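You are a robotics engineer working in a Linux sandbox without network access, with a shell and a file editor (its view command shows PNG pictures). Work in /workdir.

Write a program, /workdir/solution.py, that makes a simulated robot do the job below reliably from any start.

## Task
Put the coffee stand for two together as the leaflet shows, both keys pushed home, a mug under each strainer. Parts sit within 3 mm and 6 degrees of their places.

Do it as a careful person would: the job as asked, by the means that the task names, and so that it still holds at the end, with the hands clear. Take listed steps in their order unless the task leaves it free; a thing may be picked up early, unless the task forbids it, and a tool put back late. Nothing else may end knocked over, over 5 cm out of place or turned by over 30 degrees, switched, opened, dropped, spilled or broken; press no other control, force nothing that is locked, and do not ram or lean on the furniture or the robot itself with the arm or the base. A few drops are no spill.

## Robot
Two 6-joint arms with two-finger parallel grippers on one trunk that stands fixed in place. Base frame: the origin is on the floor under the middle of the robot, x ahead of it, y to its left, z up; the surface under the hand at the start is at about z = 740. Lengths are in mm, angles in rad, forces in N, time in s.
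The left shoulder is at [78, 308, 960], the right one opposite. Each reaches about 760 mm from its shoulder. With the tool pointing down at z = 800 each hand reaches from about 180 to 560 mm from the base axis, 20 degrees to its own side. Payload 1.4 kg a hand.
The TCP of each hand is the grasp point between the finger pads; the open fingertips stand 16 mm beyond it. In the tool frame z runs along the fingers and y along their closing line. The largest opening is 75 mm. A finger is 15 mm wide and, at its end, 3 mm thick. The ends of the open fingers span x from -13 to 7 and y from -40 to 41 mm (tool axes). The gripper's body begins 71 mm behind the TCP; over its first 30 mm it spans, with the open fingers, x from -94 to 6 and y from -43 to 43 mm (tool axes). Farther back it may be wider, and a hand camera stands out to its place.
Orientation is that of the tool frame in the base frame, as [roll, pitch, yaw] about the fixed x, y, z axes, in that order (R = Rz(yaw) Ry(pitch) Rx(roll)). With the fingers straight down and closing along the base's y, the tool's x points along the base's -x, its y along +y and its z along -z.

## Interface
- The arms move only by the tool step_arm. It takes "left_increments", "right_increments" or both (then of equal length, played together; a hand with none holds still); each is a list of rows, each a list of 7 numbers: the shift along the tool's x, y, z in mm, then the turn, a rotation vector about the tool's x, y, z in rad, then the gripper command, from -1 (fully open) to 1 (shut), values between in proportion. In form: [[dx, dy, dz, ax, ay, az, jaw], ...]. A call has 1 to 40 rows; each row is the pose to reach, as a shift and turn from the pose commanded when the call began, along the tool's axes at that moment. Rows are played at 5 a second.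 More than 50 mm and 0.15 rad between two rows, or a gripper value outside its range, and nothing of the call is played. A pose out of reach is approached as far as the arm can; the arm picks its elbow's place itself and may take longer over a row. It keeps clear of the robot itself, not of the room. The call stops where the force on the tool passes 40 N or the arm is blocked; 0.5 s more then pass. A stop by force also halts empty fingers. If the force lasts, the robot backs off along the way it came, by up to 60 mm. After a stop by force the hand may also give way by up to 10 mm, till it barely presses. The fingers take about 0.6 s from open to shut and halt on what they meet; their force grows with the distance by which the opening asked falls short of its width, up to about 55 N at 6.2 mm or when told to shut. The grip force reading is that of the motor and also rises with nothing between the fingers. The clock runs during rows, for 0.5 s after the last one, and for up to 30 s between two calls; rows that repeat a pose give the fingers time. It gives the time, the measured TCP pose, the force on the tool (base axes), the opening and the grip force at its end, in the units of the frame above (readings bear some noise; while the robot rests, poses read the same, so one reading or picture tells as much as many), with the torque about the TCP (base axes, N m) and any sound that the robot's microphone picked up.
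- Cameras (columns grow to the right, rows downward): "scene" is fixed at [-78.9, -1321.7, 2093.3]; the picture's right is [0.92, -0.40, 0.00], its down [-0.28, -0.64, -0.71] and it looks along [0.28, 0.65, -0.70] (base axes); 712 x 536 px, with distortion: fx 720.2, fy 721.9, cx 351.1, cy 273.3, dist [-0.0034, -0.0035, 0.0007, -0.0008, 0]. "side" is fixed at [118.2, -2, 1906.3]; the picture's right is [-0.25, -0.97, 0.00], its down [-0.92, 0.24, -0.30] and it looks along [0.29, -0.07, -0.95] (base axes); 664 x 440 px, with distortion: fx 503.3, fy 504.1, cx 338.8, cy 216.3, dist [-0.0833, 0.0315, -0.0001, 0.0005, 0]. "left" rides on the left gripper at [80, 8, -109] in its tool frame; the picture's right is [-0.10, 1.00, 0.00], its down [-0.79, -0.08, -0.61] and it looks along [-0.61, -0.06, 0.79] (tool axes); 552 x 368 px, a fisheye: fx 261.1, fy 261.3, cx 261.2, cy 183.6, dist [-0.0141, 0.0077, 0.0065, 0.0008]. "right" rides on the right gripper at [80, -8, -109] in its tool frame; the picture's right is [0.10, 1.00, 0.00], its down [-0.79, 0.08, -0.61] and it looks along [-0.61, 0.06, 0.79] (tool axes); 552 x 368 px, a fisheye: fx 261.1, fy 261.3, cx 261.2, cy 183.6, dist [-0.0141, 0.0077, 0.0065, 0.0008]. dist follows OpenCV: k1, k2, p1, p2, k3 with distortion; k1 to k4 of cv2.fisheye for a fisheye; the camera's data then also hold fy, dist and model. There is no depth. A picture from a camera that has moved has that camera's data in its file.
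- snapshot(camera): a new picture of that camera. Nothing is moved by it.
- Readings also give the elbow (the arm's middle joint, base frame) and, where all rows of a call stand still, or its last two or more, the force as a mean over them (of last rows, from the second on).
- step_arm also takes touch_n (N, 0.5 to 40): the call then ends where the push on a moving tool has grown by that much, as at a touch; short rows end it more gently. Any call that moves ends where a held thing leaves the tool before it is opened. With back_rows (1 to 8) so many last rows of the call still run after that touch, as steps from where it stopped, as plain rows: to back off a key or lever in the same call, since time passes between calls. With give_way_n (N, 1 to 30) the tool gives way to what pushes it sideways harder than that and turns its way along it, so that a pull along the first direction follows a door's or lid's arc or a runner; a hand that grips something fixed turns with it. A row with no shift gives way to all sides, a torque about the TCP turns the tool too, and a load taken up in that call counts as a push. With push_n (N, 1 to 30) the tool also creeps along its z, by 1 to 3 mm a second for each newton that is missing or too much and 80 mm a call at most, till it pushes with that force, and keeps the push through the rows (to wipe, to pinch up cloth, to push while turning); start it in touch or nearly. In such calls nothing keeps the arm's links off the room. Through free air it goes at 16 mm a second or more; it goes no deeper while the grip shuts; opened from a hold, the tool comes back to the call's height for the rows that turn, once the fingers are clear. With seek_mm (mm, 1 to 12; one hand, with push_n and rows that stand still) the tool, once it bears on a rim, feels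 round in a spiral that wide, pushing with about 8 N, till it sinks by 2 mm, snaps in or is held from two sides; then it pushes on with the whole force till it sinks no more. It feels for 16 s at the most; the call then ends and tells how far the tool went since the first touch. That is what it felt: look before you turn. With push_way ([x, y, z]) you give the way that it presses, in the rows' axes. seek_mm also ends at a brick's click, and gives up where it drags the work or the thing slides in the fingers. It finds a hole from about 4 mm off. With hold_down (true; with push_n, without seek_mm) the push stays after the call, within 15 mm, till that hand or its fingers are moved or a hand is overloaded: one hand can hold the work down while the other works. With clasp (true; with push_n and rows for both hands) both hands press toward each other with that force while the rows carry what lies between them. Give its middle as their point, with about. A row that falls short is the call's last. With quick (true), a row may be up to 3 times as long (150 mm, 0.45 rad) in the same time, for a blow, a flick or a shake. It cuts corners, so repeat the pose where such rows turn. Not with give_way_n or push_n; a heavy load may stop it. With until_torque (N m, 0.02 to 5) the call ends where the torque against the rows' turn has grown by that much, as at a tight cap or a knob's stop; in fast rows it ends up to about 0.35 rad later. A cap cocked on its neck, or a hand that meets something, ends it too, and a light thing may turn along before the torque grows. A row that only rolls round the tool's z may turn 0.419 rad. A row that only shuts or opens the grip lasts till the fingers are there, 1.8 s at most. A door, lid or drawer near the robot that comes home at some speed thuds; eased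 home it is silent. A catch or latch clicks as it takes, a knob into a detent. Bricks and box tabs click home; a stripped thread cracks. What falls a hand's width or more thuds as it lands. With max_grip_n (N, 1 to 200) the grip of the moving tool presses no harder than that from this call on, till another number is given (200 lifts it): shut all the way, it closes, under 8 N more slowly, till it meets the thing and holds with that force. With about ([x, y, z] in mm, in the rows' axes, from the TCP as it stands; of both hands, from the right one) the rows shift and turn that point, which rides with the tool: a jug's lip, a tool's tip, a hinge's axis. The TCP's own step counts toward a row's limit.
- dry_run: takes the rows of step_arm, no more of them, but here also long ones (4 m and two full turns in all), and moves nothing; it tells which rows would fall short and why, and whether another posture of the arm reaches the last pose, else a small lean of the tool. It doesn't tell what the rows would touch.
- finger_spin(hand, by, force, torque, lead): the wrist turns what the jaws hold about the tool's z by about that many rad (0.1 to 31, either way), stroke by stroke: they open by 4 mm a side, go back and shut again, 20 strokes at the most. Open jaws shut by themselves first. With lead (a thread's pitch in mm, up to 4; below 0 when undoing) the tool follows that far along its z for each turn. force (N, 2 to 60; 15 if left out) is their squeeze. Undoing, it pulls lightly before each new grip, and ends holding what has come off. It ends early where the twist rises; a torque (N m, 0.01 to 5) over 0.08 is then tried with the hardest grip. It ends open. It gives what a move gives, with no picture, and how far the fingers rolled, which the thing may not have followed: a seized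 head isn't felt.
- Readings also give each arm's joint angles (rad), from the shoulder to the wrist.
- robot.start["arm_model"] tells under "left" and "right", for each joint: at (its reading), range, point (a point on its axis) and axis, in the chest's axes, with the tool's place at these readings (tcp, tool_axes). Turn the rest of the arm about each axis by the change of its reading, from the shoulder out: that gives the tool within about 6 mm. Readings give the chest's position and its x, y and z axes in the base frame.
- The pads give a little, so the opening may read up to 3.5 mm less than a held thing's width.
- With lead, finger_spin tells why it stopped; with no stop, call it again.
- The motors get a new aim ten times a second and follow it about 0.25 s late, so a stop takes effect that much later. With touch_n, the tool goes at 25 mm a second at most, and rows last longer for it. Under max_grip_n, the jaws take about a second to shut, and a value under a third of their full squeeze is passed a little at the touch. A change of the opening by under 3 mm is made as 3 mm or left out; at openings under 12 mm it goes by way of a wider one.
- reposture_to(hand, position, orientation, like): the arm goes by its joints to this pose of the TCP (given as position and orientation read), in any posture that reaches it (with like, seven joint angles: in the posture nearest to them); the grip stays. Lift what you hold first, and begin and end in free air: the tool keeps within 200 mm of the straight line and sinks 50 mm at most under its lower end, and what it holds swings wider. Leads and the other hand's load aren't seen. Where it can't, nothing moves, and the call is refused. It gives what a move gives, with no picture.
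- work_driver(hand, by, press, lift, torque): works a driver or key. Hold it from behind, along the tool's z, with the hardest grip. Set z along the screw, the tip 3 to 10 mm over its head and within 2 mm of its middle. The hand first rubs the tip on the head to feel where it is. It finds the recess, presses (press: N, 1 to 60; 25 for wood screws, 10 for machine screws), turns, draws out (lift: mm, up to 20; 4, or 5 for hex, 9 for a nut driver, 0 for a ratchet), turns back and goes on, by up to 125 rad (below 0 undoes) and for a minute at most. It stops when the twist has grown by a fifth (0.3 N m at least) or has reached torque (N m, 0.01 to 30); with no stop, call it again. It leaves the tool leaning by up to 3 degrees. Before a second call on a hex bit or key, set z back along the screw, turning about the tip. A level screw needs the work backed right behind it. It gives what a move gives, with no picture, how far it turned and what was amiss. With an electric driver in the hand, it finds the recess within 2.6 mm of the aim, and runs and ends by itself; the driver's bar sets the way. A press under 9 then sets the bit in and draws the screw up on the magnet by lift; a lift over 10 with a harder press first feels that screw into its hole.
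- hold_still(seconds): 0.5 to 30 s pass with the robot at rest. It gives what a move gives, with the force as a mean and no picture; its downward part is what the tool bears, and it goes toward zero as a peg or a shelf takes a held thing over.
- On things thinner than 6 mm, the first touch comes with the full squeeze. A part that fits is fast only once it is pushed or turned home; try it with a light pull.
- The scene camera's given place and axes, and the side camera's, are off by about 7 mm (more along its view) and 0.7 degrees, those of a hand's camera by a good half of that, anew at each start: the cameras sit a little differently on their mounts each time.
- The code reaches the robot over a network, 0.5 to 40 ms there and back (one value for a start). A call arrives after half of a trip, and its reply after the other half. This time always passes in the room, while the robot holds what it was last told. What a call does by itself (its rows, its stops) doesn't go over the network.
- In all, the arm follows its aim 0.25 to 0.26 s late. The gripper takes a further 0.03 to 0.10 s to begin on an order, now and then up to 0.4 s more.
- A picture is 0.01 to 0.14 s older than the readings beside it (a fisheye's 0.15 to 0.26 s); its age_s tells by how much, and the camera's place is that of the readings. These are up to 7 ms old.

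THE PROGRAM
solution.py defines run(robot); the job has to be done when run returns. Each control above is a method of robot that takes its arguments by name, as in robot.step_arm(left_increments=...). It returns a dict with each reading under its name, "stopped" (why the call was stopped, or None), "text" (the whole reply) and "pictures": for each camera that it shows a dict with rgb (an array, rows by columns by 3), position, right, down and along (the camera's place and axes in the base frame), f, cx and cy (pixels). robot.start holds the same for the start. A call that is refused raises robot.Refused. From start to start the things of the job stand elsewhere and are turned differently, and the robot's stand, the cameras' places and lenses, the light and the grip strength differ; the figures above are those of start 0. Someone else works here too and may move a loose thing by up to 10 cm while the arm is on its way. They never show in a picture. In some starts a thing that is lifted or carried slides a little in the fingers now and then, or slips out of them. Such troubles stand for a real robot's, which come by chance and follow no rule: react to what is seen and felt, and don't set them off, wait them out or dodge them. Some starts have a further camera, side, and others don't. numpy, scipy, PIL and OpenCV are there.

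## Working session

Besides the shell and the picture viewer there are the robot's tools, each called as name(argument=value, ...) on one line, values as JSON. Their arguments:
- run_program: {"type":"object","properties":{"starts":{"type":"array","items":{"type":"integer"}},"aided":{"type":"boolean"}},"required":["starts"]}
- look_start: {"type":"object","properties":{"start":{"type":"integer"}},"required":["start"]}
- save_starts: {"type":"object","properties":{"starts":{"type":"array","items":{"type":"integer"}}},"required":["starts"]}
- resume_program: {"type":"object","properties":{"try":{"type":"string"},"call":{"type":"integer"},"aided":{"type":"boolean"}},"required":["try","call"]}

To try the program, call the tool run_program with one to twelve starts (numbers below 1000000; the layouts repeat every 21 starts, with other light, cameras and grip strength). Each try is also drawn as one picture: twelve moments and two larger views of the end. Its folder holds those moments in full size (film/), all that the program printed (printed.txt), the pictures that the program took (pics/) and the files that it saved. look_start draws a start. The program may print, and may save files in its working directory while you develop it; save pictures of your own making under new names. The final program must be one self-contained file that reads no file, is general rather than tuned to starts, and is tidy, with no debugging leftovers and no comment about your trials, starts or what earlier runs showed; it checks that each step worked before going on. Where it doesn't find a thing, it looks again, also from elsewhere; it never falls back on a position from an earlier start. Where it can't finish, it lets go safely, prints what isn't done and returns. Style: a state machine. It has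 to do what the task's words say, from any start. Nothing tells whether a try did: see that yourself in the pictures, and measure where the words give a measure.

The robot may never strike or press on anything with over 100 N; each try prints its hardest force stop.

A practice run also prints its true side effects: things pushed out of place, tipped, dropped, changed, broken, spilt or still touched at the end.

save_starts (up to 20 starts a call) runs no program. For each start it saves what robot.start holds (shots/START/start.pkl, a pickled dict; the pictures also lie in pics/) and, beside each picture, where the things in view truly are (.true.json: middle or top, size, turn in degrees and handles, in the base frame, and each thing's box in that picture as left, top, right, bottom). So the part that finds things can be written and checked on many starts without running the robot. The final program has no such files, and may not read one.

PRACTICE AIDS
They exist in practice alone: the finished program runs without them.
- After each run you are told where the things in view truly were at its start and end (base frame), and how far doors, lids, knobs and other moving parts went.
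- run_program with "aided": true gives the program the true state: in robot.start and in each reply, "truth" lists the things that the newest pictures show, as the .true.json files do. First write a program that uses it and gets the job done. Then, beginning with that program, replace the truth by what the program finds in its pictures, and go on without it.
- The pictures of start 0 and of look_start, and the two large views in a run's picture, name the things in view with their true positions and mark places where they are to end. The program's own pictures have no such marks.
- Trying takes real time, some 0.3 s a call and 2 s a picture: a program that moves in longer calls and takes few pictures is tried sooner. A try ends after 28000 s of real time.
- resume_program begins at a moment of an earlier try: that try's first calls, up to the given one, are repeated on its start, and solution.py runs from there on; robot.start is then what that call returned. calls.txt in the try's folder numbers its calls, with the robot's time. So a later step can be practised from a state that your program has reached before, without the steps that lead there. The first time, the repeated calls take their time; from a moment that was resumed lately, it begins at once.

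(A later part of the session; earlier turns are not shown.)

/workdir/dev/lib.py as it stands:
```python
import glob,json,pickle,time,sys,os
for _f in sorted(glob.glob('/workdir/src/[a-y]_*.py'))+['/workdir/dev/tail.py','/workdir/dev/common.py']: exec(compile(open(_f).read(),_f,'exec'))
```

```bash
cd /workdir; cat src/d_view.py; cat dev/t_plan.py; ls runs runs/013_start0 | head -60
```

```text
# ------------------------------------------------------------------------------------------------- pictures

def camera_pose(picture):
    axes = np.array([picture["right"], picture["down"], picture["along"]], float).T
    return pose(picture["position"], Rotation.from_matrix(axes).as_matrix())


def opponent(rgb):
    """Brightness, red against green and green against blue."""
    return np.asarray(rgb, np.float32) @ np.float32([[1 / 3, 1, 0], [1 / 3, -1, 1], [1 / 3, 0, -1]])


CELL = 6
PLAN = np.stack(np.meshgrid(np.arange(-60, 1000, CELL), np.arange(-1000, 1000, CELL), indexing="ij"), -1)


def cells(points):
    """The row and column of the plan at which each point lies."""
    return np.int32(((points[..., :2] - PLAN[0, 0]) / CELL + 0.5).clip(0, np.subtract(PLAN.shape[:2], 1)))


class View:
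    """A picture, with its lens and the frame of its camera."""
    DIRECTIONS = 8

    def __init__(self, picture, frame):
        self.rgb, self.frame = np.ascontiguousarray(picture["rgb"], np.uint8), frame
        self.fisheye = "fisheye" in str(picture.get("model"))
        self.focus = np.array([picture["f"], picture.get("fy", picture["f"])])
        self.centre = np.array([picture["cx"], picture["cy"]])
        self.lens = np.r_[picture.get("dist", []), np.zeros(5)][:5]
        self.size = np.array(self.rgb.shape[1::-1])
        self.edge_maps = {}

    def pixels(self, points):
        """Where points, given in the camera's frame, show."""
        if self.fisheye:
            radius = np.maximum(np.hypot(points[..., X], points[..., Y]), 1e-6)
            angle = np.minimum(np.arctan2(radius, points[..., Z]), 1.5)
            bent = angle * np.polyval([*self.lens[3::-1], 1], angle ** 2)
            return points[..., :2] * (bent / radius)[..., None] * self.focus + self.centre
        k1, k2, p1, p2, k3 = self.lens
        x, y = np.moveaxis((points[..., :2] / np.maximum(points[..., 2:], 1)).clip(-1.2, 1.2), -1, 0)
        square = x * x + y * y
        gain = np.polyval([k3, k2, k1, 1], square)
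        bent = [x * gain + 2 * p1 * x * y + p2 * (square + 2 * x * x),
                y * gain + 2 * p2 * x * y + p1 * (square + 2 * y * y)]
        return np.stack(bent, -1) * self.focus + self.centre

    def shows(self, pixels):
        inside = ((pixels > 4) & (pixels < self.size - 5)).all(-1)
        return inside & (length((pixels - self.centre) / self.focus) < 1.05)

    def pick(self, maps, layer, pixels):
        columns, rows = np.moveaxis((pixels + 0.5).clip(0, self.size - 1).astype(np.int32), -1, 0)
        return maps[layer, rows, columns]

    @cached_property
    def smooth(self):
        return cv2.GaussianBlur(self.rgb.astype(np.float32), (0, 0), 0.6)

    def from_above(self, image, height):
        """An image of the picture's size, laid out over the plan of the table as it shows at this height."""
        pixels = self.pixels(carry(inverse(self.frame.pose), np.c_[PLAN.reshape(-1, 2), np.full(PLAN.size // 2, height)]))
        pixels[~self.shows(pixels)] = -9
        return cv2.remap(image, pixels.astype(np.float32).reshape(PLAN.shape), None, cv2.INTER_LINEAR)

    @cached_property
    def likeness(self):
        """For each colour, how likely each pixel is to be of it. The table's own colour serves as the measure."""
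        shades = opponent(np.log(self.smooth + 8))
        samples, table = self.from_above(shades, TABLE).reshape(-1, 3), np.float32([4.6, 0.16, 0.31])
        for width in (0.14, 0.08, 0.05):
            near = length((samples - table) * [0.12, 1, 1]) < width
            table = np.median(samples[near], 0) if near.sum() > 100 else table
        layers = []
        for glare, shade, scatter in COLOURS.values():
            scale = np.float32([0.35, scatter, scatter])
            offsets, line = (shades - table - np.float32(glare)) / scale, np.subtract(shade, glare, dtype="f") / scale
            offsets -= (offsets @ line / (line @ line)).clip(0, 1)[..., None] * line
            layers.append((1 + (offsets ** 2).sum(-1) / 4) ** -4)
        return dict(zip(COLOURS, layers / (np.sum(layers, 0) + 0.02)))

    def edge_map(self, reach):
        """For each direction, how clearly an edge that faces this way passes within reach of each pixel."""
        if reach not in self.edge_maps:
            kernel = np.ones((reach, reach))
            self.edge_maps[reach] = np.array([cv2.GaussianBlur(cv2.dilate(layer, kernel), (0, 0), reach / 2)
                                              for layer in self.edge_strengths])
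        return self.edge_maps[reach]

    @cached_property
    def edge_strengths(self):
        shades = opponent(np.log(cv2.GaussianBlur(self.smooth, (0, 0), 0.8) + 25)) * np.float32([1, 1.6, 1.1])
        dx, dy = cv2.Sobel(shades, -1, 1, 0) / 8, cv2.Sobel(shades, -1, 0, 1) / 8
        xx, xy, yy = (dx * dx).sum(2), (dx * dy).sum(2), (dy * dy).sum(2)
        layers = []
        for angle in np.arange(self.DIRECTIONS) * np.pi / self.DIRECTIONS:
            cos, sin = float(np.cos(angle)), float(np.sin(angle))
            across = np.maximum(xx * cos ** 2 + 2 * xy * cos * sin + yy * sin ** 2, 0)
            power = np.maximum(np.sqrt(across) - 1.5 * np.sqrt(np.maximum(xx + yy - across, 0)), 0) ** 2
            layers.append(power / (power + 0.035 ** 2))
        return layers

    def direction(self, normals):
        angle = np.arctan2(normals[..., Y], normals[..., X])
        return np.round(angle * self.DIRECTIONS / np.pi).astype(np.int32) % self.DIRECTIONS

    def nearest_edges(self, pixels, normals, sigma):
        """How far along each normal the likeliest edge lies, and how much it counts."""
        steps = np.arange(-2 * sigma - 2, 2 * sigma + 2.01, 0.5)
        sideways = np.multiply.outer([-1, 0, 1], normals[:, ::-1] * [1, -1])
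        spots = (pixels + sideways)[:, :, None] + steps[:, None] * normals[:, None]
        profile = np.mean([cv2.remap(self.smooth, line.astype(np.float32), None, cv2.INTER_LINEAR,
                                     borderMode=cv2.BORDER_REPLICATE) for line in spots], 0)
        change = profile[:, 2:] - profile[:, :-2]
        slope = length(opponent(change) * [1, 1.2, 1])
        contrast = length(opponent(change / (profile[:, 1:-1] + 25)) * [1, 1.6, 1.1])[:, 1:-1]
        before, here, after = slope[:, :-2], slope[:, 1:-1], slope[:, 2:]
        offsets = steps[2:-2] + (0.25 * (before - after) / np.minimum(before - 2 * here + after, -1e-6)).clip(-0.3, 0.3)
        weights = (here > before) * (here >= after) * contrast ** 2 / (contrast ** 2 + 0.06 ** 2)
        weights *= np.exp(-0.5 * (offsets / sigma) ** 2)
        best = np.arange(len(pixels)), weights.argmax(1)
        return offsets[best], weights[best]

    def project(self, edges, relative):
        """The pixels of edge points at these poses in the camera's frame, with the edges' outward normals."""
        pixels = self.pixels(carry(relative, edges.points))
        along = self.pixels(carry(relative, edges.points + edges.steps)) - pixels
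        outward = self.pixels(carry(relative, edges.points + 0.3 * (edges.first + edges.second))) - pixels
        normals = unit(along[..., ::-1] * [1, -1])
        return pixels, normals * np.where((normals * outward).sum(-1) < 0, -1, 1)[..., None], length(along)


def facing(edges, relative):
    """Which edge points are on the silhouette, and which on creases that face the camera."""
    sight = unit(inverse(relative)[..., None, :3, 3] - edges.points)
    first, second = (sight * edges.first).sum(-1), (sight * edges.second).sum(-1)
    return (first > 0) != (second > 0), (np.minimum(first, second) > 0.12) & ((edges.first * edges.second).sum(1) < 0.5)


class Blockers:
    """What may stand between a camera and a thing: shapes at their poses, and balls."""

    def __init__(self, shapes, balls):
        self.shapes, self.balls = shapes, balls

    def hide(self, eye, points):
        hidden = self.near_lines(eye, points, self.balls).any(1)
        for shape, placed in self.shapes:
            bound = np.c_[carry(placed, [shape.middle]), shape.radius + 1]
            near = np.flatnonzero(self.near_lines(eye, points, bound)[:, 0] & ~hidden)
            if len(near):
                into = inverse(placed)
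                hidden[near] = shape.hides(carry(into, [eye])[0], carry(into, points[near]), 0.5)
        return hidden

    @staticmethod
    def near_lines(eye, points, balls):
        lines, centres = points - eye, balls[:, :3] - eye
        squares, products = (lines ** 2).sum(1)[:, None], lines @ centres.T
        share = (products / squares).clip(0, 1)
        return (centres ** 2).sum(1) - 2 * share * products + share ** 2 * squares < balls[:, 3] ** 2


def visible_edges(view, shape, relative, blockers, spacing):
    """The edge points of a shape that show in the view, some pixels apart."""
    edges = shape.edges[np.logical_or(*facing(shape.edges, relative))]
    pixels, _, steps = view.project(edges, relative)
    run = np.cumsum(steps) / spacing
    edges = edges[view.shows(pixels) & (np.floor(run) > np.floor(run - steps / spacing))]
    edges = edges[~shape.hides(inverse(relative)[:3, 3], edges.points, -0.3)]
    camera = view.frame.pose
    return edges[~blockers.hide(camera[:3, 3], carry(camera @ relative, edges.points))]


def pixel_rates(view, points, relative):
    """How the points' pixels change with a twist of their frame."""
    placed = carry(relative, points)
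    rates = np.stack([view.pixels(placed + 0.1 * axis) - view.pixels(placed) for axis in relative[:3, :3].T], 2) * 10
    return np.concatenate([rates, np.cross(points[:, None], rates)], 2)


def search(view, edges, relative, covariance):
    """The twist within the covariance that lays the edges best on the picture's, found from coarse to fine."""
    if len(edges) < 8:
        return np.zeros(6)
    values, vectors = np.linalg.eigh(covariance)
    scale = vectors * np.sqrt(values.clip(0))
    edges = edges[::len(edges) // 110 + 1]
    stray = np.sqrt(np.mean((pixel_rates(view, edges.points, relative) @ scale) ** 2) * 12)
    seeds = np.zeros((1, 6))
    if stray < 1.2:
        return seeds[0]
    directions = view.direction(view.project(edges, relative)[1])
    weights = np.where(facing(edges, relative)[0], 1, 0.5)
    rounds = [(9, 1.2, int(min(8000, 20 * stray ** 2)))] * bool(stray > 5)
    for reach, width, count in rounds + [(5, min(1.2, 5 / stray), 900), (3, min(0.6, 2 / stray), 600)]:
        draws = seeds[np.arange(count) % len(seeds)] + RANDOM.normal(size=(count, 6)) * width
        pixels = view.pixels(carry(relative @ from_twist(draws @ scale.T), edges.points))
        found = np.where(view.shows(pixels), view.pick(view.edge_map(reach), directions, pixels), 0.2)
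        scores = found @ weights / weights.sum() - 0.003 * (draws ** 2).sum(1)
        seeds = draws[np.argsort(-scores)[:30]]
    return scale @ seeds[0]


@dataclass
class Fit:
    """The likeliest twist of a thing, what the edges alone say of it, and how well and at how many points they fit."""
    twist: np.ndarray
    information: np.ndarray
    pull: np.ndarray
    quality: float
    points: int


def fit_edges(view, shape, relative, covariance, blockers, twist):
    """Draws a shape's edges onto the picture's, by Gauss-Newton steps from a twist. Its outline may swell a bit."""
    prior = np.linalg.inv(covariance + np.diag(spread(0.05, 0.02) ** 2))
    for step, sigma in enumerate((2.5, 1.8, 1.3, 1.0, 1.0)):
        placed = relative @ from_twist(twist)
        if step in (0, 3):
            edges = visible_edges(view, shape, placed, blockers, 3)
            silhouette = facing(edges, placed)[0]
        if len(edges) < 8:
            return Fit(twist, np.zeros((6, 6)), np.zeros(6), 0, len(edges))
        pixels, normals, _ = view.project(edges, placed)
        offsets, found = view.nearest_edges(pixels, normals, sigma)
        weights = found * np.where(silhouette, 1, 0.5) / sigma ** 2
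        rows = np.c_[np.einsum("ni,nij->nj", normals, pixel_rates(view, edges.points, placed)), silhouette]
        normal, pull = rows.T @ (rows * weights[:, None]), rows.T @ (weights * offsets)
        swell = normal[:6, 6] / (normal[6, 6] + 1 / 0.3 ** 2)
        information, pull = normal[:6, :6] - np.outer(swell, normal[6, :6]), pull[:6] - swell * pull[6]
        pull = pull + information @ twist
        twist = np.linalg.solve(information + prior, pull)
    return Fit(twist, information, pull, np.average(found, weights=np.where(silhouette, 1, 0.3)), len(edges))


def sightings(view, shape, rests, area, unexplained):
    """The likeliest poses, well apart, of a shape that rests in one of these ways within an area of the plan."""
    likeness = view.likeness[shape.colour] * unexplained
    stride = 1 + (shape.radius > 100) + (shape.radius > 200)
    poses = []
    for rest in rests:
        middle = carry(rest, shape.body).mean(0)
        weight = cv2.GaussianBlur(view.from_above(likeness, TABLE + middle[Z]), (0, 0), shape.radius / 3 / CELL)
        weight = (weight * area)[::stride, ::stride].ravel()
        spots = PLAN[::stride, ::stride].reshape(-1, 2)[np.argsort(-weight)[:min(1500 // len(rests), (weight > 0.06).sum())]]
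        turned = turn(Z, np.arange(0, 360, 6 if stride > 1 else 15)) @ shift(*-middle[:2]) @ rest
        poses.append(flat(shift(*spots.T, TABLE)[:, None] @ turned))
    poses = np.concatenate(poses)
    relative = inverse(view.frame.pose) @ poses
    colour = view.pick(likeness[None], 0, view.pixels(carry(relative, shape.body))).mean(1)
    best = np.argsort(-colour)[:min(3000, (colour > 0.15).sum())]
    if not len(best):
        return []
    edges = shape.edges[np.logical_or(*facing(shape.edges, relative[best[:300:10]])).any(0)]
    edges = edges[::len(edges) // 220 + 1]
    pixels, normals, steps = view.project(edges, relative[best])
    weights = facing(edges, relative[best])[0] * (steps + 1e-3)
    found = view.pick(view.edge_map(5), view.direction(normals), pixels)
    scores = colour[best] + 1.5 * (found * weights).sum(1) / (weights.sum(1) + 1e-9)
    left, chosen = poses[best[np.argsort(-scores)]], []
    while len(left) and len(chosen) < 8:
        chosen.append(left[0])
        distance, angle = apart(left[0] @ pose(shape.middle), left @ pose(shape.middle))
        left = left[(distance > 8 + shape.radius / 6) | (angle > 100)]
    return chosen

exec(open('/workdir/dev/lib.py').read())
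t0=time.time()
for k in KINDS.values(): print(k.name,len(k.grasps),'%.0fs'%(time.time()-t0),end='; ')
print()
def show(m,p): return f' {m.hand[0]}{m.grasp.widths:.0f}:{tooltxt(w,m.hand,p.pose@m.grasp.tools)}>{m.ending}:{tooltxt(w,m.hand,m.goal@m.grasp.tools)}({m.cost:.1f})'
for i in (map(int,sys.argv[1:]) if sys.argv[1:] else range(20)):
    w,B=true_world(i);t0=time.time();txt=''
    for name,seats in STEPS:
        seats=list(B@seats)
        if name=='post':
            p=w.named('board')[0];bs=B@dict(STEPS)['board']
            for n in range(3):
                now=Scene([t for t in w.present() if t is not p]);later=Scene([t for t in w.present() if t is not p and t.name!='post']);later.shapes+=[(POST,s) for s in seats]
                m=Planner(w,p,later).plan(bs,w.stops(p))
                if m and m.cost<6: break
                P=Planner(w,p,now);P.scene=later;m2=P.plan(bs,w.stops(p),True)
                if not m2 or (m and m2.cost>m.cost): break
                txt+='\n   early:'+show(m2,p);p.put('loose',m2.goal,spread(.3,.1))
        txt+=f'\n   {name}:';t1=time.time()
        while seats:
            parts=[t for t in w.named(name) if t.status=='loose'];opts=[]
            def plan(p):
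                sc=Scene([t for t in w.present() if t is not p]);P=Planner(w,p,sc);return P.plan(np.array(seats),w.stops(p)),P
            for p in sorted(parts,key=lambda p:min(length(p.pose[:3,3]-a) for a in WAIST.values())):
                m,P=plan(p)
                if m: break
            for n in range(5):
                if m is None: txt+=f' FAIL(take {P.taking.min():.1f})';break
                txt+=show(m,p)
                for l in w.limbs.values(): l.held=None
                if m.ending=='seat': break
                if m.ending=='stop': p.put('loose',m.goal,spread(.3,.1))
                else:
                    l=w.limbs[OTHER[m.hand]];l.held=p;l.grasp=m.taker;l.linkage.angles=l.linkage.reach(m.goal@m.taker.tools)[0];p.put('held',inverse(m.taker.tools),spread(.3,.1),l.linkage)
                m,P=plan(p)
            for l in w.limbs.values(): l.held=None
            j=0 if m is None else int(np.argmin([apart(s,m.goal)[0] for s in seats]))
            p.put('fitted',seats.pop(j),spread(.3,.1));txt+=' |'
        txt+=' %.0fs'%(time.time()-t1)
    print(i,'%.0fs'%(time.time()-t0),txt,flush=True)
runs:
002_start2
003_start2
004_start12
005_start12
006_start12
007_start12
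008_start12
009_start12
010_start12
011_start12
012_start12
013_start0
013_start11
013_start3
013_start6

runs/013_start0:
calls.pkl
calls.txt
ck
film
film.png
log.txt
ov
pics
printed.txt
solution.py
```

```bash
cd /workdir; df -h . | tail -1; du -sh runs/013_start3/* runs/009_start12/*; cat dev/common.py; ls runs/013_start3/pics | head -8; cat runs/013_start3/pics/$(ls runs/013_start3/pics | grep json | sed -n 3p); python3 - <<'E'
import json,glob
f=sorted(glob.glob('/workdir/shots/12/**/*side*.true.json',recursive=True))[0]
d=json.load(open(f));print(json.dumps(d)[:3500])
E
```

```text
/dev/vda        252G  1.9G   80G   3% /
136K	runs/013_start3/calls.pkl
4.0K	runs/013_start3/calls.txt
14M	runs/013_start3/ck
3.5M	runs/013_start3/film
1.7M	runs/013_start3/film.png
8.0K	runs/013_start3/log.txt
1.8M	runs/013_start3/ov
6.0M	runs/013_start3/pics
0	runs/013_start3/printed.txt
100K	runs/013_start3/solution.py
1.2M	runs/009_start12/calls.pkl
8.0K	runs/009_start12/calls.txt
36M	runs/009_start12/ck
3.4M	runs/009_start12/film
1.6M	runs/009_start12/film.png
44K	runs/009_start12/log.txt
2.9M	runs/009_start12/ov
7.5M	runs/009_start12/pics
4.0K	runs/009_start12/printed.txt
100K	runs/009_start12/solution.py
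import glob,json,pickle,time,sys,os
np.set_printoptions(precision=2, suppress=True, linewidth=170)
NAMES={'stand base':'base','top board':'board','wooden key':'key','painted crest':'crest','drip dish':'dish','blue enamel mug':'mug','strainer cone':'strainer','stand post':'post'}
SH=dict(base=BASE,board=BOARD,key=KEY,crest=CREST,dish=DISH,mug=MUG,strainer=STRAINER,post=POST)
def truthpose(t):
    k=NAMES[t['name']];c=np.array(t['centre'],float);R=turn(Z,t['yaw'])
    if k=='post' and t['tilt']>45: R=R@turn(Y,-90);return k,pose(c)@R@shift(z=-117)
    p=(pose(c)@R@pose(-np.array({'mug':[11,0,0],'strainer':[0,-22,0]}.get(k,[0,0,0]))));p[2,3]=t['foot_top_z'][0]
    return k,p
def truth(i):
    th={}
    for f in glob.glob(f'/workdir/shots/{i}/pics/*.true.json'):
        for t in json.load(open(f))['things']: th[(t['name'],tuple(t['centre']))]=t
    out=[truthpose(t) for k,t in sorted(th.items()) if k[0] in NAMES]
    if 'base' not in dict(out):
        c=dict(out)['crest'];out.append(('base',c@shift(-85,-380,-4)@turn(Z,-90)))
    return out
def bright(rgb,sc=2): return cv2.resize(np.ascontiguousarray((255*(rgb/230).clip(0,1)**.7).astype('uint8')[...,::-1]),None,fx=sc,fy=sc,interpolation=cv2.INTER_CUBIC)
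def overlay(world,view,fits,sc=2,things=None):
    im=bright(view.rgb,sc);bl=world.blockers(view.frame);C=inverse(view.frame.pose)
    for t in things or fits:
        e=visible_edges(view,t.shape,C@t.pose,bl(t),3);u=view.pixels(carry(C@t.pose,e.points));f=fits.get(t);col=(255,255,0) if f is None else (0,255,0) if f.quality>GOOD_FIT else (255,0,255)
        for a in u: cv2.circle(im,tuple(np.round(((a+.5)*sc-.5)*16).astype(int)),7,col,-1,cv2.LINE_AA,4)
        if f and len(u): cv2.putText(im,f'{f.quality:.2f}',tuple((u.mean(0)*sc).astype(int)),0,.45,(0,255,255),1)
    return im
def sheet(ims,cols,f='/workdir/tmp/a.png'):
    ims=[cv2.resize(i,ims[0].shape[1::-1]) for i in ims]
    while len(ims)%cols: ims.append(ims[0]*0)
    cv2.imwrite(f,np.vstack([np.hstack(ims[i:i+cols]) for i in range(0,len(ims),cols)]))
def deg(t): return np.r_[t[:3],np.degrees(t[3:])]
def true_world(i):
    s=pickle.load(open(f'/workdir/shots/{i}/start.pkl','rb'));w=World(s);tr=truth(i);B=dict(tr)['base']
    def add(k,sh,M,st='loose'): t=w.add(k,sh);t.put(st,M,spread(.3,.1));return t
    for k,M in tr: add(k,SH[k],M,'fixed' if k=='base' else 'loose')
    add('battens',BATTENS,B,'fixed');add('leaflet',LEAFLET,B@shift(0,250,5),'fixed')
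    a,b=[t.pose for t in w.named('strainer')];add('rack',RACK,pose((a[:3,3]+b[:3,3])/2-[0,0,27],a[:3,:3]),'fixed')
    add('holder',HOLDER,dict(tr)['crest']@shift(z=-4),'fixed')
    q=carry(inverse(B),np.c_[PLAN.reshape(-1,2),np.zeros(PLAN.size//2)]);w.table=((abs(q[:,0])<700)&(q[:,1]>-350)&(q[:,1]<500)).reshape(PLAN.shape[:2]).astype('uint8')
    return w,B
def tooltxt(w,hand,T):
    a,r=w.limbs[hand].linkage.reach(T);return f'p{np.degrees(np.arccos(-T[2,2])):.0f}r{r:.2f}'
def ballname(b,n):
    nf=len(FINGER_BALLS)
    return 'fing%.0f'%FINGER_BALLS[b,2] if b<nf else 'palm' if b<nf+12 else 'motor' if b<nf+15 else 'stalk' if b<nf+19 else 'cam' if b==nf+19 else 'upper' if b<n-10 else 'fore' if b<n-3 else 'wrist'
def why(w,p,placed,way,top=4,things=None,G=None):
    G=G or p.kind.grasps;things=things or [t for t in w.present() if t is not p];sc=Scene(things);out=[]
    for hand in HANDS:
        L=w.limbs[hand].linkage;st=[(0,0),(1,0),(.4,0)]
        T=np.array([pose(s*np.array(way,float))@placed@G.tools@shift(z=-b) for s,b in st]);A,R=L.reach(T)
        ok=np.flatnonzero(R.min(0)>0.05)
        if not len(ok): print('   ',hand,'no IK, best room %.2f'%R.min(0).max(),R[:,R.min(0).argmax()]);continue
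        Bs=np.array([place_balls(L.stance,arm_balls(hand,A[k,ok],hand_balls(hand,(G.widths if s else G.openings)[ok]))) for k,(s,b) in enumerate(st)])
        C=sc.clearance(Bs);C[...,:len(FINGER_BALLS)]-=1.5;C[...,len(FINGER_BALLS):]-=6
        for j in np.argsort(-C.min((0,2)))[:top]:
            k,b=np.unravel_index(C[:,j].argmin(),C[:,j].shape);ball=Bs[k,j,b]
            d={t.name:t.shape.distance(carry(inverse(t.pose),ball[None,:3]))[0] for t in things};d['table']=ball[2]-TABLE;d['trunk']=TRUNK.distance(ball[None,:3])[0]
            print('   ',hand,len(ok),'w%.0f'%G.widths[ok[j]],'tcp',G.tools[ok[j],:3,3].round(),'z',T[0,ok[j],:3,2].round(2),'J',np.degrees(A[0,ok[j]]).round(),'room %.2f'%R[:,ok[j]].min(),'clear %.1f'%C[k,j,b],st[k],ballname(b,C.shape[-1]),min(d,key=d.get))
def advance(w,B,upto):
    for name,seats in STEPS:
        if name==upto: return B@seats
        if name in os.environ.get('SKIP',''): continue
        for p,s in zip(w.named(name),B@seats): p.put('fitted',s,spread(.3,.1))
def calls(f):
    f=open(f,'rb')
    while True:
        try: yield pickle.load(f)
        except EOFError: return
def rundir(a):
    r=str(a).split('_');return glob.glob(f'/workdir/runs/{int(r[0]):03d}_start{r[1] if len(r)>1 else "*"}')[0]
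def at_look(run,n):
    d=rundir(run);m,cam=load_state(f'{d}/ck/look{n:04d}.pkl');pic=pickle.load(open(f'{d}/ck/pic{n:04d}.pkl','rb'))
    for k,name,a,r in calls(d+'/calls.pkl'):
        if k==n-1 and cam in HANDS: m.world.read(r)
    return m,View(pic,m.world.cameras[cam]),cam
000_left.json
000_left.png
000_right.json
000_right.png
000_scene.json
000_scene.png
000_side.json
000_side.png
{"position": [-132.4, -1179.8, 2169.6], "right": [0.8685, -0.4957, 0.0], "down": [-0.3603, -0.6312, -0.6869], "along": [0.3405, 0.5966, -0.7267], "f": 720.2, "cx": 351.1, "cy": 273.3, "fy": 721.9, "dist": [-0.0034, -0.0035, 0.0007, -0.0008, 0], "model": "radial", "age_s": 0.066}{"time_s": 0.0, "things": [{"name": "stand post", "centre": [500.0, 224.0, 749.0], "size": [18.0, 50.0, 234.0], "yaw": -179.0, "tilt": 90, "foot_top_z": [740.0, 758.0], "box": [253, 244, 309, 321]}, {"name": "wooden key", "centre": [279.0, 328.0, 750.0], "size": [48.0, 18.0, 20.0], "yaw": -104.0, "tilt": 0, "foot_top_z": [740.0, 760.0], "box": [283, 371, 302, 383]}, {"name": "drip dish", "centre": [437.0, -261.0, 748.0], "size": [70.0, 70.0, 16.0], "yaw": -174.0, "tilt": 0, "foot_top_z": [740.0, 756.0], "box": [422, 205, 446, 215]}, {"name": "blue enamel mug", "centre": [720.0, -273.0, 771.0], "size": [78.0, 56.0, 62.0], "yaw": -55.0, "tilt": 0, "foot_top_z": [740.0, 802.0], "box": [369, 112, 390, 141]}, {"name": "strainer cone", "centre": [412.0, -449.0, 812.0], "size": [84.0, 128.0, 90.0], "yaw": 0.0, "tilt": 0, "foot_top_z": [767.0, 857.0]}, {"name": "stand post", "centre": [504.0, 316.0, 749.0], "size": [18.0, 50.0, 234.0], "yaw": 180.0, "tilt": 90, "foot_top_z": [740.0, 758.0], "box": [225, 261, 279, 340]}, {"name": "wooden key", "centre": [649.0, 254.0, 750.0], "size": [48.0, 18.0, 20.0], "yaw": 96.0, "tilt":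 0, "foot_top_z": [740.0, 760.0], "box": [236, 235, 252, 250]}, {"name": "drip dish", "centre": [289.0, -165.0, 748.0], "size": [70.0, 70.0, 16.0], "yaw": -32.0, "tilt": 0, "foot_top_z": [740.0, 756.0], "box": [428, 251, 455, 277]}, {"name": "blue enamel mug", "centre": [588.0, -260.0, 771.0], "size": [78.0, 56.0, 62.0], "yaw": 97.0, "tilt": 0, "foot_top_z": [740.0, 802.0], "box": [394, 145, 418, 171]}, {"name": "strainer cone", "centre": [508.0, -449.0, 812.0], "size": [84.0, 128.0, 90.0], "yaw": 0.0, "tilt": 0, "foot_top_z": [767.0, 857.0], "box": [456, 121, 498, 154]}, {"name": "top board", "centre": [600.0, 0.0, 759.0], "size": [316.0, 110.0, 14.0], "yaw": -90.0, "tilt": 0, "foot_top_z": [752.0, 766.0], "box": [276, 170, 379, 245]}, {"name": "painted crest", "centre": [530.0, 380.0, 776.0], "size": [80.0, 8.0, 64.0], "yaw": 0.0, "tilt": 0, "foot_top_z": [744.0, 808.0], "box": [213, 290, 234, 318]}, {"name": "stand base", "centre": [445.0, 0.0, 756.0], "size": [310.0, 140.0, 33.0], "yaw": -90.0, "tilt": 0, "foot_top_z": [740.0, 773.0], "box": [298, 199, 421, 285]}]}
```

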